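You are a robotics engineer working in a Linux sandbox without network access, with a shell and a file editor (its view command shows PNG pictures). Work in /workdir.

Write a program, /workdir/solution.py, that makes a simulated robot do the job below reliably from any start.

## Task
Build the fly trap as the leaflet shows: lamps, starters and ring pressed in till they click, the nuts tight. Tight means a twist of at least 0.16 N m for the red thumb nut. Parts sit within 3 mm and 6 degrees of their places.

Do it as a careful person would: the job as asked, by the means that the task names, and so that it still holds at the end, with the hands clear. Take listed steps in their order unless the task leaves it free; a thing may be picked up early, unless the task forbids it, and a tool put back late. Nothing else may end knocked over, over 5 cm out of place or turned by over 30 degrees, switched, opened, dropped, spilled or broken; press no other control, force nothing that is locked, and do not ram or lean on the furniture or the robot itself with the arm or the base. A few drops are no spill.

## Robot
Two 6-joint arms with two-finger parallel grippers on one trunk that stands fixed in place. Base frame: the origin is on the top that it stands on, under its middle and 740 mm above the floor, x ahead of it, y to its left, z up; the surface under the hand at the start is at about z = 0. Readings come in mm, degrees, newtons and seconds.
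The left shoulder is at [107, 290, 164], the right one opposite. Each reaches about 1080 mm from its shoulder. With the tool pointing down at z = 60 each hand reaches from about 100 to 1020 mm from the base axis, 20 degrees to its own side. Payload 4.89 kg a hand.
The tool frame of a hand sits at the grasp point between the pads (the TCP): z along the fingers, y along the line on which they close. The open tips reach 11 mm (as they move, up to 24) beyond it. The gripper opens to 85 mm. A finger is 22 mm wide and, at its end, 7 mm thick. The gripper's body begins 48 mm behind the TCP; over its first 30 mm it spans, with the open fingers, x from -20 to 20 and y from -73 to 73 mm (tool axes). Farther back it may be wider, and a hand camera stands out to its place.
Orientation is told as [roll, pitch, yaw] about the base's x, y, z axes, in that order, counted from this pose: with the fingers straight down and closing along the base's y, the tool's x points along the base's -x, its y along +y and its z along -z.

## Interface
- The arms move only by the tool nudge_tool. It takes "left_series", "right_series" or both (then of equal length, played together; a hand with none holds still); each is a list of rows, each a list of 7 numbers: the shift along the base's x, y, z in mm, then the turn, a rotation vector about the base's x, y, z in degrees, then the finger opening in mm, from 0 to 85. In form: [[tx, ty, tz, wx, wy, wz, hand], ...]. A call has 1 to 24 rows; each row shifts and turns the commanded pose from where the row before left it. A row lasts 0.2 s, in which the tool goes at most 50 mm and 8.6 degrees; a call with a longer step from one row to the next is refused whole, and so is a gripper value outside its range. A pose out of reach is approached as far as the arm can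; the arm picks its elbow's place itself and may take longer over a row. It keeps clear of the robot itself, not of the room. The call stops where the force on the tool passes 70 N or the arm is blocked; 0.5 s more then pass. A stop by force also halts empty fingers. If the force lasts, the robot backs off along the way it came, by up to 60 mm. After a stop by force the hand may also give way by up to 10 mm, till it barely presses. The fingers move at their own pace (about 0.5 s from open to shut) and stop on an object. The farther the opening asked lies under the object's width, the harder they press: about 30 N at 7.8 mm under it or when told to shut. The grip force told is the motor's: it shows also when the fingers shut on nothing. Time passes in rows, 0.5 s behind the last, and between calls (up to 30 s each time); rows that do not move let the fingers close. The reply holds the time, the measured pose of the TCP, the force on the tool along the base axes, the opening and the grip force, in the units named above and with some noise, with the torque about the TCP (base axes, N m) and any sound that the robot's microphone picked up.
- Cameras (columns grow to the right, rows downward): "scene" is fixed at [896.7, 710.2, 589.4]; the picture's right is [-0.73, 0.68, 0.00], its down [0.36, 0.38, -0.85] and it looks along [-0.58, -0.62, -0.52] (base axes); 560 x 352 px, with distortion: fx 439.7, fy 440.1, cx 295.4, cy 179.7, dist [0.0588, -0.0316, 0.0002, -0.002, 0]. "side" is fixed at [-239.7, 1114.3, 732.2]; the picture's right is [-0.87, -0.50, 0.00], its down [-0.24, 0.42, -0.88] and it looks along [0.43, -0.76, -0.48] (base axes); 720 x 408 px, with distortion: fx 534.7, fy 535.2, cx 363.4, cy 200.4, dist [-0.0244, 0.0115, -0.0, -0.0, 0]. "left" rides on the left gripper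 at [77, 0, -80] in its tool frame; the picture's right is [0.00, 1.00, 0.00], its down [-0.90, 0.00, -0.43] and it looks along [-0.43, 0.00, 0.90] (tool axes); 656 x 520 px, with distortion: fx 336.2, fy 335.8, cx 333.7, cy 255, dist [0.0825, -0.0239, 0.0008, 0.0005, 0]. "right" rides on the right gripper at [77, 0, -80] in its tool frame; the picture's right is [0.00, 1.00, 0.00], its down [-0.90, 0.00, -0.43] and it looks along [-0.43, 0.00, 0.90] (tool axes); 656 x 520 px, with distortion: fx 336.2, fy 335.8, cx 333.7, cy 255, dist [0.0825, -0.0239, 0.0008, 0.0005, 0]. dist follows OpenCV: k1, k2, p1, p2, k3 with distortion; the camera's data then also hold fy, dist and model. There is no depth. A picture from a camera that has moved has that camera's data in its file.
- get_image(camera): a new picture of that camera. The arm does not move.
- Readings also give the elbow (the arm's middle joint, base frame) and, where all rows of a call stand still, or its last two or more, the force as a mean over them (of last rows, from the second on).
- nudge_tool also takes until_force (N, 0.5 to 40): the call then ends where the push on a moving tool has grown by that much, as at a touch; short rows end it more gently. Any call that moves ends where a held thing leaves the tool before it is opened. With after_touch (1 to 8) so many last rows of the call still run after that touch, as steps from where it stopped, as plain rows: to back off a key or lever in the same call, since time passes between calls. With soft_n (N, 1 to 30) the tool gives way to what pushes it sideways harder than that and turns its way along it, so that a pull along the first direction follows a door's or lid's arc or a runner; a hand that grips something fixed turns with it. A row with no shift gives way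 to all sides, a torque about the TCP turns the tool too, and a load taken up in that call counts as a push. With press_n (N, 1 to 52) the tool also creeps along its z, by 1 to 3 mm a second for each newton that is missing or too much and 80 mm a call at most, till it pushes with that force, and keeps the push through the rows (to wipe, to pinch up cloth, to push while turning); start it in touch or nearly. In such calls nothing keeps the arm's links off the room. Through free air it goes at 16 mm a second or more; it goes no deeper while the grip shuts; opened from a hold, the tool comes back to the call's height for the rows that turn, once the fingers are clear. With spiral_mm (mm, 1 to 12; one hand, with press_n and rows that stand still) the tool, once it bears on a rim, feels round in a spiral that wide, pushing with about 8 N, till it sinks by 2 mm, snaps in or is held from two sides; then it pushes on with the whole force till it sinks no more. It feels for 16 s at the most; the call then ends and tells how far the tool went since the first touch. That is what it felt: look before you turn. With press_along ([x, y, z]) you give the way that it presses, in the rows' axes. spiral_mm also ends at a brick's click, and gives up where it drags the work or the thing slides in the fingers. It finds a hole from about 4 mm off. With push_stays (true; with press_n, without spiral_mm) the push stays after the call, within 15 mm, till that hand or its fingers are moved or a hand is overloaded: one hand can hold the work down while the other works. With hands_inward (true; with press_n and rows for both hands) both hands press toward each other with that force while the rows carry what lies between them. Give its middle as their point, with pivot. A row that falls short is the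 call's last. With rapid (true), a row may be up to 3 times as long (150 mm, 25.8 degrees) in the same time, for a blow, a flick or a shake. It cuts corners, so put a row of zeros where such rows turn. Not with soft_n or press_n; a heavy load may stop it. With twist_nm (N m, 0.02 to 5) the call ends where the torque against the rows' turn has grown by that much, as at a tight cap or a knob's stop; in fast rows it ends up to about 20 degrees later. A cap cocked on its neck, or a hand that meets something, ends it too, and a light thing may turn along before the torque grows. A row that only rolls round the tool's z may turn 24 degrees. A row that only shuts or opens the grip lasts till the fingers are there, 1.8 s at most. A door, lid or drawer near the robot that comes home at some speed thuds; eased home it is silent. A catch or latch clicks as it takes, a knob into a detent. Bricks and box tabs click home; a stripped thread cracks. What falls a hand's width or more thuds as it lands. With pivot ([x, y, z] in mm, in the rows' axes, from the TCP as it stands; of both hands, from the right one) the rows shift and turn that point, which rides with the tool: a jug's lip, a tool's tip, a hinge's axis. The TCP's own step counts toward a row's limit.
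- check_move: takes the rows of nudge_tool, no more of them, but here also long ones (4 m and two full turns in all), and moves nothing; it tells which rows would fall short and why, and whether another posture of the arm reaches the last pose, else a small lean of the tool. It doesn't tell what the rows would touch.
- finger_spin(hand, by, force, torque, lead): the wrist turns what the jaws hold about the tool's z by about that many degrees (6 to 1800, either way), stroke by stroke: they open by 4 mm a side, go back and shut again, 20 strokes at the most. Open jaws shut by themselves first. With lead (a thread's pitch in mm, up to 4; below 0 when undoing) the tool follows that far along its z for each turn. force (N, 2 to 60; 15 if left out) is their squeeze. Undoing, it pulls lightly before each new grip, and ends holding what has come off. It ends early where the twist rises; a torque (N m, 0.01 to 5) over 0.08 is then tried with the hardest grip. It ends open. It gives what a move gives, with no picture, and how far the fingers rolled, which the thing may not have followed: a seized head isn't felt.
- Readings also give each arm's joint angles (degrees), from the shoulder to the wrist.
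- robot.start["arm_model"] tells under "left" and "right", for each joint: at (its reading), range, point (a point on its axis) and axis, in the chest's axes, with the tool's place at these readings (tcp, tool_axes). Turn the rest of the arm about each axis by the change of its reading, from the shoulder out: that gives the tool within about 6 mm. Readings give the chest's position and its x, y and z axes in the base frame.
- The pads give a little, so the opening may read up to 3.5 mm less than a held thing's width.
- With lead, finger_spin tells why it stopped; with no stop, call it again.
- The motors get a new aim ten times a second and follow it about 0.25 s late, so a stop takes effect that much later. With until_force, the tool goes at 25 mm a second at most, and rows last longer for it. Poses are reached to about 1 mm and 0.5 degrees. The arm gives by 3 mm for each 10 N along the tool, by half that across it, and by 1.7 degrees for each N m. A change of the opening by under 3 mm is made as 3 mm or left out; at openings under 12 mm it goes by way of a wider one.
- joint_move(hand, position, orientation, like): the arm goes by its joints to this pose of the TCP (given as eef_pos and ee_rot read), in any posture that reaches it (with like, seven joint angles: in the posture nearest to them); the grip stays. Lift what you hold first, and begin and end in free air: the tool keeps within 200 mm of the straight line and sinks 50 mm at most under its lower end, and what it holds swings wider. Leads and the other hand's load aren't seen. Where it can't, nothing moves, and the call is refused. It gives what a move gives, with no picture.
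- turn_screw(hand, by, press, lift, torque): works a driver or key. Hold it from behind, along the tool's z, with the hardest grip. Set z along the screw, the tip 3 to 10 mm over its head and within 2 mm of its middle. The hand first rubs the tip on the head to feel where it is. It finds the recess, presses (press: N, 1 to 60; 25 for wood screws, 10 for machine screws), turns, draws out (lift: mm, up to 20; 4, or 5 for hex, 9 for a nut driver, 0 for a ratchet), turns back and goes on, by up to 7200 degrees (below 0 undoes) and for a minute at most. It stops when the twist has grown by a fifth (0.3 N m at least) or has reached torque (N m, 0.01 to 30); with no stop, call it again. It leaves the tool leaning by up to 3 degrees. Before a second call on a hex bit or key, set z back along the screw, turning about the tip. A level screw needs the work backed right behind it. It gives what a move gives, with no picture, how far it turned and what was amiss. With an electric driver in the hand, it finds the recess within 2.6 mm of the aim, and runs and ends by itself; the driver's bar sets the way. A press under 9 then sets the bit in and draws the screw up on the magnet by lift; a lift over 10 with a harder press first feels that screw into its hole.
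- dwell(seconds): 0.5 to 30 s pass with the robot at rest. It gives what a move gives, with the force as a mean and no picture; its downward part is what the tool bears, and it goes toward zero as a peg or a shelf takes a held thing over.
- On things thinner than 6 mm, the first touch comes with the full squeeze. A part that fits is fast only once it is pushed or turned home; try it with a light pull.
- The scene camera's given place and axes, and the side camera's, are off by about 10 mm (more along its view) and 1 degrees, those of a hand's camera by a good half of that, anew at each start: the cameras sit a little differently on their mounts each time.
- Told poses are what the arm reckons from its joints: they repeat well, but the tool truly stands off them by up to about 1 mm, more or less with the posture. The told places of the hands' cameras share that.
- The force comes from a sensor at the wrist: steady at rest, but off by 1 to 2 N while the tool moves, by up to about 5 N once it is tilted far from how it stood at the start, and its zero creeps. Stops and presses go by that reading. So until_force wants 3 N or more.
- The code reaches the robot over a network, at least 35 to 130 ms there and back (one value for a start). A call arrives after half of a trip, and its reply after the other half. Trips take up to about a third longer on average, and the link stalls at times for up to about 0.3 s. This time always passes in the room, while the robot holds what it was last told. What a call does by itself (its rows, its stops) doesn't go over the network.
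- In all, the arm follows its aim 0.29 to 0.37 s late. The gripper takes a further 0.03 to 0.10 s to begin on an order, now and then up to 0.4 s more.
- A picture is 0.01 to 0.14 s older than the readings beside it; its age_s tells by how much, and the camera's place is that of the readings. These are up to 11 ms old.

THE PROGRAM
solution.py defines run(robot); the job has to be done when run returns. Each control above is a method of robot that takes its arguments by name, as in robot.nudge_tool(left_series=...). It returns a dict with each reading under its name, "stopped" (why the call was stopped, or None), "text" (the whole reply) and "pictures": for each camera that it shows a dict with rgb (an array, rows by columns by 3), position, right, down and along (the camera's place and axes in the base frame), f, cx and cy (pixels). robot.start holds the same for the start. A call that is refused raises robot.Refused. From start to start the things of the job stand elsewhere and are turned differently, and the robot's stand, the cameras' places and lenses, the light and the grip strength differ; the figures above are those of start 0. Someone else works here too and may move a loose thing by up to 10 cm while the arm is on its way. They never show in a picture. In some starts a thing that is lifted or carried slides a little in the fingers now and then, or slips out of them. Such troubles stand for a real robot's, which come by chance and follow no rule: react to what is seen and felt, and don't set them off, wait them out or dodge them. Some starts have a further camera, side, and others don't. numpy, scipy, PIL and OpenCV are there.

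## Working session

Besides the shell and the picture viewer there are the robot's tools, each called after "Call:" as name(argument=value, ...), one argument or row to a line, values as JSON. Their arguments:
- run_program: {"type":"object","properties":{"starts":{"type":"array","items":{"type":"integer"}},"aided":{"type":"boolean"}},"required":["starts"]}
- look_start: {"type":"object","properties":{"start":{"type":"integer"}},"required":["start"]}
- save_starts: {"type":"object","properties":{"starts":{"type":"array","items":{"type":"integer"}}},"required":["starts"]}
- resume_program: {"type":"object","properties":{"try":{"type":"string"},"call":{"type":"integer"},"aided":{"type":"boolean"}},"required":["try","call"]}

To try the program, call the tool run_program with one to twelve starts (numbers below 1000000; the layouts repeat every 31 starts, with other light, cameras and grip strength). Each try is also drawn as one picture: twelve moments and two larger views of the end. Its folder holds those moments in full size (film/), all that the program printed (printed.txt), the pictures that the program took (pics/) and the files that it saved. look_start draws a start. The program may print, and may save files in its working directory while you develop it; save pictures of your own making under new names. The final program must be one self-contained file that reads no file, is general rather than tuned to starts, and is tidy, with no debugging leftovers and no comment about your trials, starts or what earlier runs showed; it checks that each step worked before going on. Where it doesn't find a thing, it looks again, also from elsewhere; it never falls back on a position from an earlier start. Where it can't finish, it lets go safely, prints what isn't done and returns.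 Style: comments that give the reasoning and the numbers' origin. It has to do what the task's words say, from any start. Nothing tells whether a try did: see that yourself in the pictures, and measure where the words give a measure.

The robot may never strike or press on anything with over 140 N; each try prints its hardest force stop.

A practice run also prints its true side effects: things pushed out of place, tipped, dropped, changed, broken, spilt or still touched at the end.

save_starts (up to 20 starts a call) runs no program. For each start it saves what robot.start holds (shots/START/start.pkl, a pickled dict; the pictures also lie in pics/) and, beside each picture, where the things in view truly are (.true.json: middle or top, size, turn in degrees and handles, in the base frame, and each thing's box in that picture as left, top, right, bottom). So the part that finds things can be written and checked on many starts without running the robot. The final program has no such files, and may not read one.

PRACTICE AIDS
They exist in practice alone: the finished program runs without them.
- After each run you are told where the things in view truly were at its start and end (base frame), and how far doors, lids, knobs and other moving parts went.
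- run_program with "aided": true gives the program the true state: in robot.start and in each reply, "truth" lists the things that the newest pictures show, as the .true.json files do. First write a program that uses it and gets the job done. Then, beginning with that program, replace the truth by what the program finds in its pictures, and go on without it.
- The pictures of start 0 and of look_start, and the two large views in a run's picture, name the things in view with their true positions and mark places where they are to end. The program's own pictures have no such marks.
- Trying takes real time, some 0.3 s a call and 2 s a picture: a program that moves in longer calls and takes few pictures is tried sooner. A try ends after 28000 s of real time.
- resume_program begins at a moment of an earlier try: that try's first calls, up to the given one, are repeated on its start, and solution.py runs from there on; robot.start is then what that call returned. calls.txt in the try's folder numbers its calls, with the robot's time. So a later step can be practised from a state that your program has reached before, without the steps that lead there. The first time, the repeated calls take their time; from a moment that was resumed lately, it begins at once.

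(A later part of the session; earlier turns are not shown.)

```bash
cd /workdir && cat src/e_arms.py src/f_paths.py
```

```text
# ----------------------------------------------------------------------------
# Moving one arm
# ----------------------------------------------------------------------------
FAST = 46.0             # mm a row, just under the 50 that a row may go
DEGREES_PER_MM = 0.175  # a row of 46 mm may turn by 8 degrees, just under the limit of 8.6
MOST_ROWS = 24


class Trouble(Exception):
    """A step did not go as meant. Whoever catches it looks again and tries anew."""


class NoWay(Trouble):
    """An arm can't get to where it should be; nothing was touched."""


def step_between(start, end):
    """Shift and rotation vector from one pose to another, as a row wants them."""
    return np.r_[end[:3, 3] - start[:3, 3], rotation_between(start, end)]


def stepped(pose, step):
    return frame(pose[:3, 3] + step[:3], turn(*step[3:])[:3, :3] @ pose[:3, :3])


def effort(start, end):
    """Length of a move in mm, where a turn counts as the shift that takes as long."""
    step = step_between(start, end)
    return max(norm(step[:3]), norm(step[3:]) / DEGREES_PER_MM)


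def straight(start, end, spacing):
    step = step_between(start, end)
    return [stepped(start, part * step) for part in np.linspace(0, 1, 2 + int(effort(start, end) / spacing))]


def resampled(poses, pace):
    """Poses at most `pace` apart along a path. Long rows start and end gently, or the lagging arm cuts corners."""
    ends = np.r_[0, np.cumsum([effort(a, b) + 1e-6 for a, b in zip(poses, poses[1:])])]
    for count in itertools.count(math.ceil(ends[-1] / pace)):
        rank = np.minimum(np.arange(count), np.arange(count)[::-1])
        shares = np.minimum(1, (rank + 0.7) / 1.7) if pace > 10 else np.ones(count)
        if shares.sum() * pace >= ends[-1]:
            break
    places = np.interp(np.cumsum(shares) / shares.sum() * ends[-1], ends, np.arange(len(poses)))
    before = np.minimum(places.astype(int), len(poses) - 2)
    return [stepped(poses[k], (place - k) * step_between(poses[k], poses[k + 1])) for k, place in zip(before, places)]


class Arm:
    """One arm with its gripper and camera. Rows are always reckoned from the measured pose, so that what the
    joints' friction swallows of one move is made up in the next."""

    def __init__(self, robot, name, sign):
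        self.robot, self.name, self.sign = robot, name, sign
        self.other = None
        self.camera_fix = np.zeros(6)       # how the camera truly sits on its mount
        self.held, self.grip = None, None   # the thing in the fingers, and its pose in the tool frame
        self.sounds = ""
        self.read(robot.start)
        self.asked = min(self.opening, 85.0)

    def read(self, reply):
        def told(what):
            return np.array(reply[f"{self.name}_{what}"], float)

        self.tool = frame(told("eef_pos"), Rotation.from_euler("xyz", told("ee_rot"), degrees=True).as_matrix()) @ DOWN
        self.opening = float(np.clip(told("opening"), 0, 85))
        self.force = told("mean force" if f"{self.name}_mean force" in reply else "ft_force")
        self.torque = told("wrist_torque")
        self.posture = Posture(self.sign, np.delete(told("joint angles"), 2))    # the third reading is a dummy
        if self.held:
            self.held.pose = self.tool @ self.grip

    def call(self, control, **arguments):
        try:
            reply = getattr(self.robot, control)(**arguments)
        except self.robot.Refused as refusal:
            raise Trouble(f"{control} was refused: {refusal}") from refusal
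        self.read(reply)
        self.other.read(reply)
        self.sounds += reply["text"]
        return reply

    def nudge(self, steps, **options):
        """Plays these steps; returns why the call was stopped, or None."""
        rows = [[float(value) for value in (*step, self.asked)] for step in steps]
        return self.call("nudge_tool", **{f"{self.name}_series": rows}, **options)["stopped"]

    def follow(self, legs, pace=FAST, **options):
        """Runs along paths of poses, with a short rest between them; returns why it was stopped, or None."""
        steps = []
        for leg in legs:
            poses = [leg[0]] + resampled(leg, pace)
            steps += [np.zeros(6)] * bool(steps) + [step_between(a, b) for a, b in zip(poses, poses[1:])]
        for part in np.array_split(steps, math.ceil(len(steps) / MOST_ROWS)):
            stopped = self.nudge(part, **options)
            if stopped:
                return stopped
        return None

    def glide(self, goal, pace=20.0):
        """Goes straight through free air."""
        stopped = self.follow([[self.tool, goal]], pace)
        if stopped:
            raise Trouble(f"the {self.name} arm was {stopped}")

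    def feel(self, goal, force, pace):
        """Goes straight until the push has grown by `force`; tells whether it did."""
        return bool(self.follow([[self.tool, goal]], pace, until_force=force))

    def settle(self, goal, about=None, within=0.2):
        """Takes out the last millimetre, judged at the point `about` (tool frame) that has to be exact."""
        about = np.zeros(3) if about is None else about
        for _ in range(5):
            step = step_between(self.tool, goal)
            if norm(apply(self.tool, about) - apply(goal, about)) < within and norm(step[3:]) < 1.5 * within:
                return
            self.glide(goal, 8.0)

    def open_to(self, opening):
        self.asked = float(np.clip(opening, 0, 85))
        self.nudge([np.zeros(6)])

    def body(self, opening=None):
        """The hand and what it holds, in the tool frame."""
        opening = self.opening if opening is None else opening
        boxes = finger_boxes(opening) + hand_boxes(opening)
        return boxes + self.held.shape.boxes.at(self.grip) if self.held else boxes

    def look(self):
        self.nudge(np.zeros((2, 6)))    # after a move the arm creeps on for most of a second
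        picture = self.robot.get_image(camera=self.name)["pictures"][self.name]
        # The camera's told axes are steadier than the tool's angles, which come rounded to 0.1 degree.
        axes = Rotation.from_matrix(np.column_stack([picture[key] for key in ("right", "down", "along")]))
        tool = frame(self.tool[:3, 3], axes.as_matrix() @ MOUNT[:3, :3].T)
        shot = Shot(picture, tool @ MOUNT @ displaced(self.camera_fix), tool, self.opening)
        shot.arm = self
        # What the robot itself hides; the camera's own box is the hand's last.
        shot.robot = (self.posture.boxes()[:5] + self.other.posture.boxes()
                      + (finger_boxes(self.opening) + hand_boxes(self.opening)[:-1]).at(tool)
                      + (finger_boxes(self.other.opening) + hand_boxes(self.other.opening)).at(self.other.tool))
        return shot

    def tool_for_eye(self, eye):
        return eye @ inv(MOUNT @ displaced(self.camera_fix))
# ----------------------------------------------------------------------------
# Finding a way. The robot keeps clear of itself but not of the room, so every path is checked here first.
# ----------------------------------------------------------------------------
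TRAVEL_GAP = 14.0   # mm kept in fast moves, which lag and cut corners by several mm
LINK_GAP = 8.0      # mm more for the arms' links, whose outlines are only roughly known


class Space:
    """What an arm must keep clear of: these boxes, and the other arm in a given posture."""

    def __init__(self, boxes, other_posture, other_body=None):
        self.fixed = boxes
        # Without a body, the other arm is taken to give way, and only its column counts.
        self.balls = other_posture.balls(0, 1 if other_body is None else 8)
        self.hand = Boxes() if other_body is None else other_body.at(other_posture.tool)

    def gap(self, posture, body, enough=40.0):
        """The least gap of an arm whose hand and load are `body`, looked for up to `enough`."""
        if posture is None:
            return -math.inf
        hand, links = body.at(posture.tool), posture.balls(1)
        rough = min(self.fixed.gap_to_balls(links), self.hand.gap_to_balls(links), ball_gap(links, self.balls),
                    hand.gap_to_balls(self.balls), hand.gap_to_balls(posture.balls(0, 6)),
                    ball_gap(posture.balls(5), posture.balls(0, 3)) + LINK_GAP)
        return min(rough - LINK_GAP, hand.gap(self.fixed + self.hand, enough))

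    def least_gap(self, sign, poses, body, enough=40.0, give_up=0.0):
        """The least gap along a path of tool poses; a jump in the joints counts as no way at all."""
        least, last = enough, None
        for pose in poses:
            posture = Posture.reaching(sign, pose)
            if posture is None or (last is not None and abs(posture.joints - last.joints).max() > 30):
                return -math.inf
            least, last = min(least, self.gap(posture, body, enough)), posture
            if least < give_up:
                break
        return least


def swung(start, end):
    """Tool poses along the straight line between two postures' joint angles."""
    count = 2 + int((abs(end.joints - start.joints) * [1, 1, 0.8, 0.5, 0.5, 0.4]).max() / 2.5)
    return [Posture(start.sign, joints).tool for joints in np.linspace(start.joints, end.joints, count)]


def raised(posture, height):
    """The posture with the tool lifted straight up to this height, or as near to it as the arm reaches."""
    for lift in np.arange(height - posture.tool[2, 3], 10, -40):
        higher = Posture.reaching(posture.sign, shift(z=lift) @ posture.tool)
        if higher:
            return higher
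    return posture


def find_way(space, start, end, body):
    """Legs of tool poses from one posture to another, or None. It tries the direct way, then ways over the
    top of everything, then detours through postures picked at random."""
    def leg(a, b, poses):
        # Near its ends a way may be as tight as those ends are.
        need = min(TRAVEL_GAP, tightest if a is start or b is end else TRAVEL_GAP)
        return poses if space.least_gap(start.sign, poses, body, need + 1, need) >= need else None

    def upright_leg(a, b):
        return [] if a is b else leg(a, b, straight(a.tool, b.tool, 20))

    def across(a, b):
        return leg(a, b, straight(a.tool, b.tool, 25)) or leg(a, b, swung(a, b))

    tightest = max(1.0, min(space.gap(start, body), space.gap(end, body)) - 1.5)
    if tightest >= TRAVEL_GAP - 1.5 or effort(start.tool, end.tool) < 60:
        direct = across(start, end)
        if direct:
            return [direct]
    ups, downs = [(start, [])], [(end, [])]
    for height in (240, 310, 390, 480):
        up, down = raised(start, height), raised(end, height)
        rise, sink = upright_leg(start, up), upright_leg(down, end)
        ups += [(up, rise)] * bool(rise)
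        downs += [(down, sink)] * bool(sink)
        middle = rise is not None and sink is not None and across(up, down)
        if middle:
            return [poses for poses in (rise, middle, sink) if poses]
    chance = np.random.default_rng(0)
    for attempt in range(80):
        (up, rise), (down, sink) = ups[chance.integers(len(ups))], downs[chance.integers(len(downs))]
        joints = (up.joints + down.joints) / 2 + chance.normal(0, 0.5 + attempt / 60, 6) * [35, 25, 25, 25, 15, 40]
        via = Posture.reaching(start.sign, Posture(start.sign, np.clip(joints, JOINT_LOW + 1, JOINT_HIGH - 1)).tool)
        if space.gap(via, body) >= TRAVEL_GAP:
            there = leg(up, via, swung(up, via))
            onward = there and leg(via, down, swung(via, down))
            if onward:
                return [poses for poses in (rise, there, onward, sink) if poses]
    return None


def parking_places(arm):
    """Postures with the hand high and hanging down, those that point outward and ahead first."""
    places = []
    for pan in (-10, 15, -35, -60, 45, -90, 75, -120, -150, 105, 135):
        for shoulder, elbow in ((-20, 95), (-35, 115), (5, 70)):
            roll = np.clip(arm.posture.joints[5], -100, 100)
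            places.append(Posture(arm.sign, [pan, shoulder, elbow, shoulder + elbow, 90, roll]))
    return places


class Workshop:
    """Both arms and all that is known to stand on the table."""

    def __init__(self, robot):
        self.left, self.right = Arm(robot, "left", 1), Arm(robot, "right", -1)
        self.left.other, self.right.other = self.right, self.left
        self.arms = [self.left, self.right]
        self.things, self.base = [], None
        # Until they are seen, the wall is taken to be as near as the right arm's foot allows,
        # and all room up to the height of the trap and of the leaflet counts as taken.
        self.wall = -505.0
        self.unseen = Boxes.spanning(*[(x, 800, -800, 800, 0, z) for x, z in ((245, 130), (290, 180), (560, 270))])

    def table(self):
        return TABLE_NEAR, TABLE_FAR, self.wall, self.wall + TABLE_WIDTH

    def standing(self, but=()):
        return [thing for thing in self.things if thing not in (self.left.held, self.right.held, *but)]

    def boxes(self, but=(), top=0.0):
        room = Boxes.spanning((-900, 1200, -900, 900, -60, top), (-900, 1500, -1200, self.wall, 0, 1500))
        return sum((thing.boxes() for thing in self.standing(but)), room + MAST + self.unseen)

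    def blinds(self, but=()):
        return sum((thing.boxes() for thing in self.things if thing not in but), Boxes())

    def space(self, arm, but=(), other_gives_way=False, top=0.0):
        return Space(self.boxes(but, top), arm.other.posture, None if other_gives_way else arm.other.body())

    def go(self, arm, goal):
        """Travels with the other arm where it is; tells whether there was a way."""
        if effort(arm.tool, goal.tool) < 3:
            return True
        space = self.space(arm)
        legs = space.gap(goal, arm.body()) > 0 and find_way(space, arm.posture, goal, arm.body())
        if not legs:
            return False
        legs[0][0] = arm.tool
        stopped = arm.follow(legs)
        if stopped or effort(arm.tool, goal.tool) > 15:
            raise Trouble(f"the {arm.name} arm did not arrive ({stopped})")
        return True

    def parkings(self, arm, postures, body):
        """Where the other arm can wait while this one takes these postures."""
        other, boxes = arm.other, self.boxes()
        spaces = [Space(boxes, posture, body) for posture in postures]
        for place in parking_places(other):
            if all(space.gap(place, other.body()) > 18 for space in spaces):
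                yield place

    def travel(self, arm, tool, then=()):
        """Brings the tool to a pose. The other arm gives way if need be, also for the poses that come next."""
        postures = [Posture.reaching(arm.sign, pose) for pose in (tool, *then)]
        if not all(postures):
            raise NoWay(f"out of the {arm.name} arm's reach")
        apart = Space(Boxes(), arm.other.posture, arm.other.body())
        if all(apart.gap(posture, arm.body()) > TRAVEL_GAP for posture in postures) and self.go(arm, postures[0]):
            return
        for place in itertools.islice(self.parkings(arm, postures, arm.body()), 6):
            if self.go(arm.other, place) and self.go(arm, postures[0]):
                return
        raise NoWay(f"no way for the {arm.name} arm")

    def park(self, arm):
        for place in parking_places(arm)[:12]:
            if self.space(arm).gap(place, arm.body()) > 18 and self.go(arm, place):
                return
```

```bash
cd /workdir && cat src/g_finding.py src/h_survey.py
```

```text
# ----------------------------------------------------------------------------
# Finding things: colour on a map of the table gives a guess, the edges give the pose
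# ----------------------------------------------------------------------------
# Hue range (degrees) and saturation range of each material, once the table has been balanced to grey.
COLOURS = {"red": (-12, 10, 0.35, 1), "orange": (13, 26, 0.55, 1), "wood": (26, 38, 0.3, 0.8),
           "green": (120, 165, 0.25, 1), "blue": (218, 250, 0.14, 1), "cream": (5, 55, 0.06, 0.2)}
STANDING = np.eye(4)


def lying(tilt, at, height):
    """A part on its side, tipped by `tilt`, with the point `at` mm up its axis this high over the origin."""
    return shift(z=height) @ turn(y=tilt) @ shift(z=-at)


# Colour, the pieces of the shape that have it, and the ways in which the thing rests on the table.
LOOKS = {
    "base": ("cream", [17], [STANDING]), "roof": ("cream", [0], [STANDING]), "easel": ("cream", [0], [STANDING]),
    "panel rack": ("wood", [0], [STANDING]), "post rack": ("wood", [0], [STANDING]), "block": ("wood", [0], [STANDING]),
    "tray": ("orange", [0, 1], [STANDING]), "nut": ("red", [0], [STANDING, lying(90, 7.5, 11.6)]),
    "lamp": ("blue", [2, 3], [lying(93, 64, 7.6)]), "starter": ("green", [0], [lying(90, 18, 10.5), STANDING]),
    "ring": ("dark", [0, 1, 2], [lying(101.5, 33, 5.8)]),
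}


def covered(shot, boxes):
    """Mask of the picture's pixels that these boxes cover."""
    mask = np.zeros((shot.height, shot.width), np.uint8)
    lattice = np.array(list(itertools.product(np.linspace(-1, 1, 4), repeat=3)))
    seen = boxes.at(inv(shot.eye))
    for middle, half, axes in zip(seen.middles, seen.halves, seen.axes):
        points = (lattice * half) @ axes.T + middle
        points = points[points[:, 2] > 8]
        if len(points) > 2:
            cv2.fillConvexPoly(mask, cv2.convexHull(np.rint(shot.pixels(points)).astype(np.int32)), 1)
    return mask > 0


def colour_votes(shot, colour):
    """For each pixel: 1 where it has this colour, -1 on the bare table, 0 on anything else."""
    hue, saturation, value = cv2.split(cv2.cvtColor(cv2.GaussianBlur(shot.rgb, (0, 0), 0.7), cv2.COLOR_RGB2HSV))
    if colour == "dark":
        has = (value < 0.55) & (saturation < 0.3)
    else:
        first, last, least, most = COLOURS[colour]
        has = ((hue - first) % 360 < last - first) & (saturation > least) & (saturation <= most)
        has &= value > (0.85 if colour == "cream" else 0.2)
    return np.where(has, 1, np.where((saturation < 0.1) & (value > 0.6), -1, 0)).astype(np.float32)


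def vote_map(shots, colour, blinds, xs, ys, level):
    """The shots' votes on a grid at this height. Steep views weigh most, as tall things smear in flat ones."""
    grid = np.stack([*np.meshgrid(xs, ys, indexing="ij"), np.full((len(xs), len(ys)), level)], -1)
    votes, weights = np.zeros((2, len(xs), len(ys)), np.float32)
    for shot in shots:
        seen = apply(inv(shot.eye), grid)
        pixels = shot.pixels(seen).astype(np.float32)
        free = (~covered(shot, shot.robot + blinds)).astype(np.float32)
        layers = cv2.remap(np.dstack([colour_votes(shot, colour) * free, free]), pixels, None, cv2.INTER_LINEAR)
        weight = (seen[..., 2] > 20) * ((shot.eye[2, 3] - level) / norm(seen, axis=-1)) ** 6
        votes += layers[..., 0] * weight
        weights += layers[..., 1] * weight
    return votes / np.maximum(weights, 1e-4)


def stencil(pieces, pose, cell, radius):
    """The pieces seen from above: their inside sums to 1, and a rim around them to -0.5."""
    size = math.ceil(radius / cell) + 4
    inside = np.zeros((2 * size + 1, 2 * size + 1), np.uint8)
    for piece in pieces:
        points = piece.line if isinstance(piece, Tube) else piece.points
        spots = np.rint((apply(pose, points)[:, 1::-1] / cell + size) * 16).astype(np.int32)
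        if isinstance(piece, Tube):
            cv2.polylines(inside, [spots], True, 1, max(1, round(1.6 * piece.radius / cell)), shift=4)
        else:
            cv2.fillConvexPoly(inside, cv2.convexHull(spots), 1, shift=4)
    rim = cv2.dilate(inside, np.ones((7, 7), np.uint8)) - inside
    return (inside / inside.sum() - 0.5 * rim / rim.sum()).astype(np.float32)


def guesses(kind, shots, blinds, area):
    """Poses at which the colour's outline fits the kind, best first, with the grid's cell and angle step."""
    colour, which, rests = LOOKS[kind]
    pieces = [SHAPES[kind].pieces[k] for k in which]
    found = []
    for rest in rests:
        points = apply(rest, np.vstack([p.line if isinstance(p, Tube) else p.points for p in pieces]))
        radius = norm(points[:, :2], axis=1).max() + 4
        cell = float(np.clip(radius / 24, 1.5, 5))
        step = 360 / (4 * math.ceil(min(radius / cell, 30) / 2.5))
        xs, ys = np.arange(area[0], area[1], cell), np.arange(area[2], area[3], cell)
        votes = vote_map(shots, colour, blinds, xs, ys, 0.25 * points[:, 2].min() + 0.75 * points[:, 2].max())
        angles = np.arange(0, 360, step)
        stencils = [stencil(pieces, turn(z=angle) @ rest, cell, radius) for angle in angles]
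        size = len(stencils[0]) // 2
        # Only the patches that have some of the colour are worth matching.
        patches = cv2.dilate((cv2.blur(np.maximum(votes, 0), (4, 4)) > 0.4).astype(np.uint8), np.ones((size, size)))
        padded = np.pad(votes, size)
        for j0, i0, wide, high, _ in cv2.connectedComponentsWithStats(patches)[2][1:]:
            patch = padded[i0:i0 + high + 2 * size, j0:j0 + wide + 2 * size]
            scores = np.array([cv2.matchTemplate(patch, s, cv2.TM_CCORR) for s in stencils])
            peaks = scores == maximum_filter(scores, (int(70 / step) | 1, size | 1, size | 1), mode="wrap")
            found += [(scores[k, i, j], shift(xs[i0 + i], ys[j0 + j]) @ turn(z=angles[k]) @ rest, cell, step)
                      for k, i, j in np.argwhere(peaks & (scores > 0.55))]
    return sorted(found, key=lambda guess: -guess[0])


def moved_about(pivot, values):
    return frame(pivot) @ displaced(values) @ frame(-pivot)


def fit_resting(thing, shots, blinds, reach=0.0, angle=0.0, sigma=None):
    """Fits a thing that lies or stands where it is thought to, within `reach` mm and `angle` degrees, as the first
    shot sees it. The others may differ by 1 mm, as the two arms do. It moves the thing there and returns the fit."""
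    def job(k, shot):
        def place(values):
            slack = values[3 + 3 * k:6 + 3 * k] if k else np.zeros(3)
            return seen @ moved_about(middle + slack, values) @ frame(slack) @ pose

        seen = inv(shot.eye)
        return shot, thing.shape, place, (shot.robot + blinds).at(seen)

    pose, middle = thing.pose, thing.middle()
    sweep = {k: (span, span / steps) for k, span, steps in ((0, reach, 8), (1, reach, 8), (5, angle, 5)) if span}
    sigma = sigma or (10 + reach, 10 + reach, 0.4, 0.15, 0.15, 10 + angle)
    fit = Fit([job(k, shot) for k, shot in enumerate(shots)], [*sigma] + [0.8] * (3 * len(shots) - 3), sweep)
    thing.pose = moved_about(middle, fit.values) @ pose
    return fit


def best_views(thing, shots, blinds, count):
    """The shots that show most of the thing, and largest."""
    def worth(shot):
        points = thing.boxes().grown(-2).corners()
        points = points[points[:, 2] >= np.median(points[:, 2])]
        free = shot.inside(shot.project(points), 3) & ~(shot.robot + blinds).hide(shot.eye[:3, 3], points).any(0)
        return free.mean() ** 2 / norm(shot.eye[:3, 3] - thing.middle())

    worths = [worth(shot) for shot in shots]
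    return [shots[k] for k in np.argsort(worths)[::-1][:count] if worths[k] > 0.3 * max(worths)]


def find(kind, count, shots, known, area, sigma=None):
    """Up to `count` things of this kind in the area that aren't among the known ones."""
    blinds = sum((thing.boxes() for thing in known), Boxes())
    tried = []
    for score, pose, cell, step in guesses(kind, shots, blinds, area)[:6 + 8 * count]:
        thing = Thing(kind, pose)
        views = best_views(thing, shots, blinds, 4 if kind in RACKS else 2)
        if views:
            fit = fit_resting(thing, views, blinds, 3 * cell, step, sigma)
            if fit.count >= 15 and fit.share > 0.55:
                tried.append((fit.share + 0.3 * score, thing))
    found = []
    for _, thing in sorted(tried, key=lambda entry: -entry[0]):
        if len(found) < count and thing.boxes().gap(sum((other.boxes() for other in found), blinds)) > -4:
            found.append(thing)
    return found
# ----------------------------------------------------------------------------
# The survey of the table, and the cameras' calibration on the base
# ----------------------------------------------------------------------------
# Large things come first: once they are known, they can't be mistaken for the small ones.
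KIT = {"roof": 1, "easel": 1, "panel rack": 1, "post rack": 1, "tray": 1, "lamp": 2, "starter": 2, "nut": 4,
       "block": 1, "ring": 1}
UNCALIBRATED = (20, 20, 15, 1.5, 1.5, 15)    # a mount is off by up to 15 mm and 1 degree


def eye_on(target, azimuth, tilt, distance):
    """A camera pose that looks at the target, toward this heading and `tilt` degrees off straight down."""
    return frame(target) @ turn(z=azimuth) @ turn(y=-tilt) @ DOWN @ turn(z=90) @ shift(z=-distance)


def view(shop, arm, eye):
    """A shot from this camera pose, or None where the arm can't get there."""
    tool = arm.tool_for_eye(eye)
    if shop.space(arm, other_gives_way=True).gap(Posture.reaching(arm.sign, tool), arm.body(85)) < TRAVEL_GAP:
        return None
    if not arm.held:
        arm.asked = 85.0    # open fingers leave the middle of the picture free
    try:
        shop.travel(arm, tool)
    except NoWay:
        return None
    return arm.look()


def measure_table(shop, shot):
    """The table's left edge stands out against the dark floor; the wall runs along its right edge."""
    ys = np.arange(380, 950, 2.0)
    floor = vote_map([shot], "dark", Boxes(), np.arange(60, 460, 8.0), ys, 0).mean(0)
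    edge = np.cumsum(floor).argmin()
    if floor[edge:edge + 30].mean() > 0.3:
        shop.wall = min(shop.wall, ys[edge] - TABLE_WIDTH + 12)
        return True
    return False


def calibrate(shop, arm):
    """Finds how the camera sits on its mount. Seen from all round, the base's many edges only stay in one place
    if the mount is right; the hand's own finger pads tie the camera to the tool."""
    base, deck = shop.base, apply(shop.base.pose, (0, 0, DECK))
    shots, sightings = [], []
    for aside, azimuth, tilt, distance in (((0, 0), 0, 0, 290), ((40, 0), 0, 38, 290), ((0, 0), -75, 20, 290),
                                           ((0, 90), -20, 10, 330), ((0, -90), 20, 20, 330), ((0, 0), 90, 22, 290)):
        target = deck + [aside[0], arm.sign * aside[1], 0]
        shot = view(shop, arm, eye_on(target, arm.sign * azimuth, tilt, distance))
        if shot is None:
            continue
        seen = inv(shot.eye) @ base.pose
        pivot = apply(seen, (0, 0, DECK))
        fit = Fit([(shot, base.shape, lambda v: moved_about(pivot, v) @ seen, shot.robot.at(inv(shot.eye)))],
                  (20, 20, 20, 2, 2, 2), {0: (24, 1.2), 1: (24, 1.2), 2: (20, 4)})
        if fit.share > 0.75:
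            shots.append(shot)
            sightings.append(moved_about(pivot, fit.values) @ seen)
    if len(shots) < 4:
        raise Trouble(f"the {arm.name} camera did not see the base often enough to be calibrated")

    def placed(values):
        return moved_about(deck, (*values[6:9], 0, 0, values[9])) @ level

    def seen_in(shot):
        return lambda values: inv(shot.tool @ MOUNT @ displaced(values[:6])) @ placed(values)

    def misfit(values):
        corners = rectangle(60, 100, DECK)
        return np.ravel([apply(seen_in(s)(values), corners) - apply(seen, corners) for s, seen in zip(shots, sightings)])

    level = shift(*base.pose[:2, 3]) @ turn(z=heading(base.pose[:3, 0]))
    jobs = [(shot, base.shape, seen_in(shot), shot.robot.at(inv(shot.eye))) for shot in shots]
    jobs += [(shot, pads_shape(shot.opening), lambda v: inv(MOUNT @ displaced(v[:6])), Boxes()) for shot in shots[:2]]
    fit = Fit(jobs, (15, 15, 15, 2, 2, 2, 30, 30, 1.0, 5), start=least_squares(misfit, np.zeros(10)).x)
    if min(fit.shares[:len(shots)]) < 0.7:
        raise Trouble(f"the {arm.name} camera's views of the base disagree")
    arm.camera_fix, base.pose = fit.values[:6], placed(fit.values)
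    return shots


def lookouts(shop):
    """Camera poses that between them show the whole table, the most telling first.
    The later ones peer in between the arms' feet, and behind the racks and the base."""
    middle = shop.wall + TABLE_WIDTH / 2
    for arm, x, y, azimuth, tilt in (
            (shop.left, 480, middle + 290, 0, 0), (shop.right, 330, middle - 300, 0, 0),
            (shop.left, 200, 250, -60, 0), (shop.right, 200, -250, 60, 0), (shop.left, 620, middle + 100, 0, 20),
            (shop.right, 130, 250, 90, 25), (shop.left, 130, -250, -90, 25), (shop.left, 480, middle + 500, 0, 0),
            (shop.left, 380, middle - 450, -70, 25), (shop.right, 420, middle - 420, -30, 15),
            (shop.left, 330, middle + 200, -90, 0), (shop.right, 330, middle, 90, 0)):
        yield arm, eye_on((x, y, 0), azimuth, tilt, 500)


def first_look(shop):
    """Measures the table, finds the base and calibrates both cameras; returns all the shots taken."""
    for arm in shop.arms:
        arm.glide(shift(z=max(5.0, 380 - arm.tool[2, 3])) @ arm.tool, FAST)
    shots = []
    for y in (420, 560, 300):
        shots.append(view(shop, shop.left, eye_on((300, y, 0), 0, 0, 540)))
        if shots[-1] and measure_table(shop, shots[-1]):
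            break
    middle = shop.wall + TABLE_WIDTH / 2
    for x, y in ((340, 40), (340, 220), (480, 40), (340, -150)):
        shots.append(view(shop, shop.left, eye_on((x, middle + y, 0), 0, 0, 520)))
        found = shots[-1] and find("base", 1, shots[-1:], [], shop.table(), UNCALIBRATED)
        if found:
            shop.base = found[0]
            break
    else:
        raise Trouble("the base is nowhere to be seen")
    shop.things.append(shop.base)
    shots = [shot for shot in shots if shot] + calibrate(shop, shop.left) + calibrate(shop, shop.right)
    for shot in shots:
        shot.eye = shot.tool @ MOUNT @ displaced(shot.arm.camera_fix)
    return shots


def survey(shop):
    """Finds everything on the table, taking further views for as long as something is missing."""
    shots = first_look(shop)
    missing = dict(KIT)
    for count, (arm, eye) in enumerate(lookouts(shop)):
        shot = view(shop, arm, eye)
        shots += [shot] * bool(shot)
        if count == 0 or not shot:
            continue
        for kind in KIT:
            if missing[kind]:
                found = find(kind, missing[kind], shots, shop.things, shop.table())
                missing[kind] -= len(found)
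                for thing in found:
                    shop.things += [Thing(part, thing.pose @ pose) for part, pose in RACKS.get(kind, [(kind, STANDING)])]
        if not any(missing.values()):
            break
    if any(missing[kind] for kind in ("easel", *RACKS)):
        raise Trouble("the racks and the leaflet were not all found, so the arms can't be moved safely")
    shop.unseen = Boxes()
```

```bash
cd /workdir && cat src/i_holds.py src/j_picking.py src/k_watching.py
```

```text
# ----------------------------------------------------------------------------
# Ways to hold the parts
# ----------------------------------------------------------------------------
class Hold:
    """The pads pinch `width` mm at the point `at` of a part, closing along `across` and coming from `coming`.
    The fingertips go `depth` mm past that point. `pose` is the tool's pose in the part's frame."""

    def __init__(self, at, coming, across, width, depth, play=7.0, cost=0.0):
        self.at, self.width, self.depth, self.cost = np.array(at, float), width, depth, cost
        self.opening = min(85.0, max(13.0, width + 2 * play))    # under 12 mm the fingers swing wide first
        ahead, across = -unit(np.array(coming, float)), unit(np.array(across, float))
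        axes = np.column_stack([np.cross(across, ahead), across, ahead])
        self.pose = frame(self.at, axes) @ shift(z=depth - tip_reach(width))


def holds_around(at, upward, across, width, depth, leans, cost=0.0, plays=(7.0, 3.0), room=None):
    """Holds from `upward`, leaning about the closing line by each angle, with the camera on either side.
    Where the table lies `room` mm under the pinch, the tips stay 2 mm above it."""
    holds = []
    for lean, side, play in itertools.product(leans, (1, -1), plays):
        coming = apply(turn(*(lean * np.array(across, float))), upward)
        # A leaning finger dips its corner, 8 mm off its middle, lower than its tip.
        reach = depth if room is None else min(depth, (room - 2 - 8 * abs(math.sin(math.radians(lean))))
                                               / math.cos(math.radians(lean)))
        holds.append(Hold(at, coming, side * np.array(across), width, reach, play,
                          cost + abs(lean) / 12 + (play < plays[0]) * 2.5))
    return holds


LEANS = (0, -12, 12, -25, 25, -38, 38)


def holds_from_above(kind):
    """Holds on a part that stands as it will in the trap."""
    if kind == "tray":
        return holds_around((-54.5, 0, 11), Z, Y, 14, 8, (-10, 0, -22, -35), room=11)
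    if kind == "roof":
        return holds_around((0, 0, 15), Z, X, 44, 8, LEANS[:5], room=11)
    if kind == "card":
        return holds_around((0, 0, 93), Z, X, 3, 13, (0, -12, 12), plays=(6.0,))
    if kind.endswith("grille"):
        return holds_around((0, 0, 99), Z, X, 4, 13, (0, -12, 12), plays=(6.0,))
    if kind == "post":
        return [hold for across in (X, Y) for hold in holds_around((0, 0, 97), Z, across, 20, 15, (0, -12, 12))]
    if kind == "lamp":
        return holds_around((0, 0, 78), Z, X, 12, 18, (0,))
    if kind == "ring":
        return holds_around((0, 0, 34), Z, X, 6.6, 13, (0,))
    if kind == "starter":
        return holds_around((0, 0, 27), Z, X, 21, 10, (0,))
    return [hold for angle in range(0, 180, 30)
            for hold in holds_around((0, 0, 8), Z, apply(turn(z=angle), X), 23.5, 6, LEANS, room=8)]


# Where the first hand takes a part that lies on its side, leaving its top end free: (height on the axis, width).
LOW_PINCHES = {"lamp": [(18.5, 36), (40, 26.8)], "starter": [(3, 21)], "ring": [(2, 10)], "post": [(40, 20)],
               "nut": [(7.5, 23.5)]}


def is_upright(thing):
    return thing.pose[2, 2] > 0.95


def holds_from_the_side(thing, pinches):
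    """Holds on a part that lies on its side, from whichever side is up."""
    upward = thing.pose[2, :3] * [1, 1, 0]
    if thing.kind in ("lamp", "ring"):
        upward = X * np.sign(upward[0])
    across = unit(np.cross(Z, upward))
    return [hold for rank, (height, width) in enumerate(pinches)
            for hold in holds_around((0, 0, height), thing.pose[2, :3], across, width, 9, LEANS, cost=rank,
                                     room=apply(thing.pose, (0, 0, height))[2])]


def turned_alike(kind):
    """The turns about its own axis that leave a part the same."""
    step = {"tray": 360, "post": 90, "nut": 30, "starter": 30}.get(kind, 180)
    return [turn(z=angle) for angle in range(0, 360, step)]
# ----------------------------------------------------------------------------
# Picking up, and passing from hand to hand
# ----------------------------------------------------------------------------
STAND_OFF = 60.0    # mm back from a grasp, where the hand takes its last look


def empty_hand(opening):
    return finger_boxes(opening) + hand_boxes(opening)


def backed(tool, distance):
    return tool @ shift(z=-distance)


def plan_pick(shop, thing, holds, suits):
    """The cheapest (arm, hold) that is free to take the thing and `suits` what follows, or None."""
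    options = []
    for arm in shop.arms:
        # The holds themselves keep the tips off the table, so it is lowered out of the reckoning here.
        space = shop.space(arm, [thing], other_gives_way=True, top=-5.0)
        for hold in holds:
            tool = thing.pose @ hold.pose
            posture = Posture.reaching(arm.sign, tool)
            gap = space.gap(posture, empty_hand(hold.opening), 6)
            if gap > 1.0:
                stretch = abs(posture.joints[2] - 100) / 25 + max(0, abs(posture.joints[5]) - 110) / 20
                options.append((hold.cost + stretch + (6 - gap), len(options), arm, hold, space))
    for _, _, arm, hold, space in sorted(options):
        tool, hand = thing.pose @ hold.pose, empty_hand(hold.opening)
        way = straight(tool, backed(tool, STAND_OFF), 12) + straight(tool, shift(z=30) @ tool, 15)
        postures = [Posture.reaching(arm.sign, pose) for pose in way]
        if (all(space.gap(posture, hand, 2) > 1.0 for posture in postures)
                and any(shop.parkings(arm, postures[::2], hand)) and suits(arm, hold)):
            return arm, hold
    return None


def look_again(shop, thing, shot):
    """Corrects a resting thing's pose from a close shot; tells whether it is still about there."""
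    before = thing.pose
    fit = fit_resting(thing, [shot], shop.blinds([thing]), 5, 6)
    if fit.count >= 12 and fit.share > 0.5:
        return True
    thing.pose = before
    return False


def grasp(shop, arm, thing, hold):
    """From the stand-off pose: goes in, shuts the fingers, and checks that they stopped on the part."""
    tool = thing.pose @ hold.pose
    arm.glide(backed(tool, 28))
    arm.settle(backed(tool, 28), within=0.4)
    if arm.feel(tool, 6, 4) and effort(arm.tool, tool) > 3:
        arm.glide(backed(tool, STAND_OFF))
        raise Trouble(f"the fingers met something on their way to the {thing.kind}")
    arm.settle(tool, within=0.4)
    arm.open_to(0)
    # The pads give, so the opening reads up to 3.5 mm under the width.
    if not max(0.4, hold.width - 4.5) < arm.opening < hold.width + 2:
        arm.open_to(hold.opening)
        arm.glide(backed(tool, STAND_OFF))
        raise Trouble(f"the fingers did not close on the {thing.kind}")
    # Closing centres the part between the pads and squares it to them.
    grip, meant = inv(arm.tool) @ thing.pose, inv(hold.pose)
    slip = (apply(grip, hold.at) - apply(meant, hold.at)) * [1, 0, 1]
    arm.held, arm.grip, arm.hold = thing, frame(slip) @ meant, hold


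def pick(shop, thing, holds_for, suits):
    """Takes the thing up and returns the arm that has it."""
    for _ in range(4):
        plan = plan_pick(shop, thing, holds_for(thing), suits)
        if not plan:
            raise NoWay(f"no hand can get at the {thing.kind}")
        arm, hold = plan
        tool = thing.pose @ hold.pose
        arm.asked = hold.opening
        shop.travel(arm, backed(tool, STAND_OFF), then=[tool])
        if not look_again(shop, thing, arm.look()):
            raise Trouble(f"the {thing.kind} is not where it was")
        if effort(tool, thing.pose @ hold.pose) < 25:
            grasp(shop, arm, thing, hold)
            arm.glide(shift(z=30) @ arm.tool, 6)
            return arm
    raise Trouble(f"the {thing.kind} does not stay put")


def plan_handover(shop, giver, thing, grip, width):
    """(giver's tool, taker's hold) for a meeting in mid-air with both hands leaning in like a V, or None."""
    taker, boxes = giver.other, shop.boxes([thing])
    giving = empty_hand(width + 14)
    best, best_gap = None, 2.5
    for hold in holds_from_above(thing.kind)[::2]:
        if thing.kind == "starter":    # round, so the taker's fingers can always cross the giver's
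            hold = Hold(hold.at, Z, np.cross(inv(grip)[:3, 1], Z) * hold.pose[0, 1], hold.width, hold.depth)
        relative = grip @ hold.pose
        taking = empty_hand(hold.opening)
        apart = taking.at(relative).gap(giving, 12)
        if apart <= best_gap:
            continue
        # The V's frame: z halves the angle between the hands, y points from the right one to the left.
        up = -unit(Z + relative[:3, 2])
        side = giver.sign * unit(relative[:3, 2] - Z)
        vee = frame(apply(grip, hold.at), np.column_stack([np.cross(side, up), side, up]))
        for (x, z), yaw, roll, pitch in itertools.product(((300, 270), (400, 300), (230, 250)), (0, 25, -25),
                                                          (0, 15, -15), (0, 25, -25)):
            tool = shift(x, 0, z) @ turn(z=yaw) @ turn(x=roll) @ turn(y=pitch) @ inv(vee)
            given = Posture.reaching(giver.sign, tool)
            way = straight(tool @ relative, backed(tool @ relative, STAND_OFF), 30)
            taken = Posture.reaching(taker.sign, way[0])
            if not (given and taken and Posture.reaching(giver.sign, backed(tool, STAND_OFF))):
                continue
            if (Space(boxes, taken).gap(given, giving) > 15
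                    and Space(boxes, given, Boxes()).least_gap(taker.sign, way, taking) > 15
                    and giving.at(tool).gap_to_balls(taken.balls()) > 15):
                best, best_gap = (tool, hold), apart
                break
    return best


def fit_held(arm, shots, blinds, reach, angle):
    """Fits the part in the fingers. The pads fix it across their faces; along them it may have slid or turned."""
    grip, pinch = arm.grip, apply(arm.grip, arm.hold.at)
    jobs = [(shot, arm.held.shape, lambda v, seen=inv(shot.eye) @ arm.tool: seen @ moved_about(pinch, v) @ grip,
             (shot.robot.grown(1.0) + blinds).at(inv(shot.eye))) for shot in shots]
    fit = Fit(jobs, (reach + 3, 1.0, reach + 3, 1.0, angle + 3, 2.0),
              {0: (reach, reach / 8), 2: (reach, reach / 8), 4: (angle, angle / 6)})
    fit.grip = moved_about(pinch, fit.values) @ grip
    return fit


def hand_over(shop, giver):
    """The other hand takes the part by its top end; returns that arm."""
    thing, taker = giver.held, giver.other
    plan = plan_handover(shop, giver, thing, giver.grip, giver.hold.width)
    if not plan:
        raise NoWay(f"the hands can't meet to pass the {thing.kind}")
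    tool, hold = plan
    shop.travel(giver, tool)
    taker.asked = hold.opening
    if not shop.go(taker, Posture.reaching(taker.sign, backed(thing.pose @ hold.pose, 40))):
        raise NoWay(f"no way to the {thing.kind} in the other hand")
    # The two arms disagree by a millimetre or two, so the taker goes by its own eye.
    seen = Thing(thing.kind, thing.pose)
    fit = fit_resting(seen, [taker.look()], Boxes(), 4, 0, (3, 3, 3, 2, 2, 2))
    if fit.share < 0.4:
        raise Trouble(f"the {thing.kind} does not sit in the hand as it should")
    opening = giver.hold.opening
    giver.held, thing.pose = None, seen.pose
    grasp(shop, taker, thing, hold)
    giver.open_to(opening)
    giver.glide(backed(giver.tool, STAND_OFF), 12)
    return taker
# ----------------------------------------------------------------------------
# Lining a held part up with its place. A hand's own camera judges depth poorly, so the idle arm looks on from
# the side. Each camera sees the part and the trap in one picture, which cancels the arms' own errors.
# ----------------------------------------------------------------------------
def post_watcher(shop, arm, points, tools, along=None):
    """Brings the idle arm to where it sees these points from the side, clear of the working arm at all these
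    tool poses. It looks along the fingers' closing line if it can. Tells whether it got there."""
    watcher, target = arm.other, np.mean(points, axis=0)
    along = heading(arm.tool[:3, 1]) if along is None else along
    postures = [Posture.reaching(arm.sign, tool) for tool in tools]
    spaces = [Space(shop.boxes(), posture, arm.body(arm.hold.opening)) for posture in postures if posture]
    blinds = shop.blinds([arm.held]).grown(-0.5) + empty_hand(arm.opening).at(arm.tool) + arm.posture.boxes()
    options = []
    for azimuth, tilt, distance in itertools.product(range(0, 360, 15), (65, 55, 45, 35), (230, 280, 340, 420)):
        eye = eye_on(target, azimuth, tilt, distance)
        hidden = blinds.hide(eye[:3, 3], points).any(0).mean()
        cost = 8 * hidden + (abs(wrap(azimuth - along, 180)) / 35) ** 2 + (65 - tilt) / 20 + distance / 70
        options += [(cost + dip / 60, len(options), eye @ turn(x=dip)) for dip in (0, 18)]
    tries = 0
    for _, _, eye in sorted(options, key=lambda option: option[:2]):
        posture = Posture.reaching(watcher.sign, watcher.tool_for_eye(eye))
        if all(space.gap(posture, empty_hand(85), 18) > TRAVEL_GAP for space in spaces):
            watcher.asked = 85.0
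            if shop.go(watcher, posture):
                return True
            tries += 1
            if tries > 4:
                break
    return False


def fit_trap(shop, shot, anchor, reach=4.0):
    """The anchor's pose as this shot has it. Posts and roof, once built in, help to tie the base down."""
    marks = [anchor] + [thing for thing in shop.things if thing.kind in ("post", "roof") and thing.on_base is not None
                        and anchor is shop.base]
    pivot, seen = anchor.middle(), inv(shot.eye)
    jobs = [(shot, mark.shape, lambda v, pose=mark.pose: seen @ moved_about(pivot, v) @ pose,
             (shot.robot.grown(1.5) + shop.blinds([mark]).grown(-0.3)).at(seen)) for mark in marks]
    sweep = {0: (reach, reach / 8), 1: (reach, reach / 8), 5: (reach / 4, reach / 16)}
    fit = Fit(jobs, (reach, reach, 1.0, 0.2, 0.2, reach / 4), sweep)
    fit.moved = moved_about(pivot, fit.values)
    return fit


def move_trap(shop, moved):
    for thing in shop.things:
        if thing is shop.base or thing.on_base is not None:
            thing.pose = moved @ thing.pose


def sight(shop, arm, watched, anchor):
    """Shots from the working hand and the watcher, brought into one frame by what both show of the trap."""
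    shots = [arm.look()] + ([arm.other.look()] if watched else [])
    own = fit_trap(shop, shots[0], anchor)
    if own.share > 0.5 and own.count > 40:
        move_trap(shop, own.moved)
    for shot in shots[1:]:
        fit = fit_trap(shop, shot, anchor)
        if fit.share > 0.5:
            shot.eye, shot.robot = inv(fit.moved) @ shot.eye, shot.robot
    return shots


def line_up(shop, arm, place, watched, anchor):
    """Measures the part in the hand and moves it to `place` on the anchor, until a look finds little to correct."""
    for _ in range(4):
        shots = sight(shop, arm, watched, anchor)
        fit = fit_held(arm, shots, shop.blinds([arm.held]), 4, 4)
        if fit.share < 0.45:
            raise Trouble(f"the {arm.held.kind} does not sit in the hand as it should")
        arm.grip = fit.grip
        goal = anchor.pose @ place @ inv(arm.grip)
        off = effort(arm.tool, goal)
        arm.settle(goal, arm.grip[:3, 3])
        if off < 3:
            return
```

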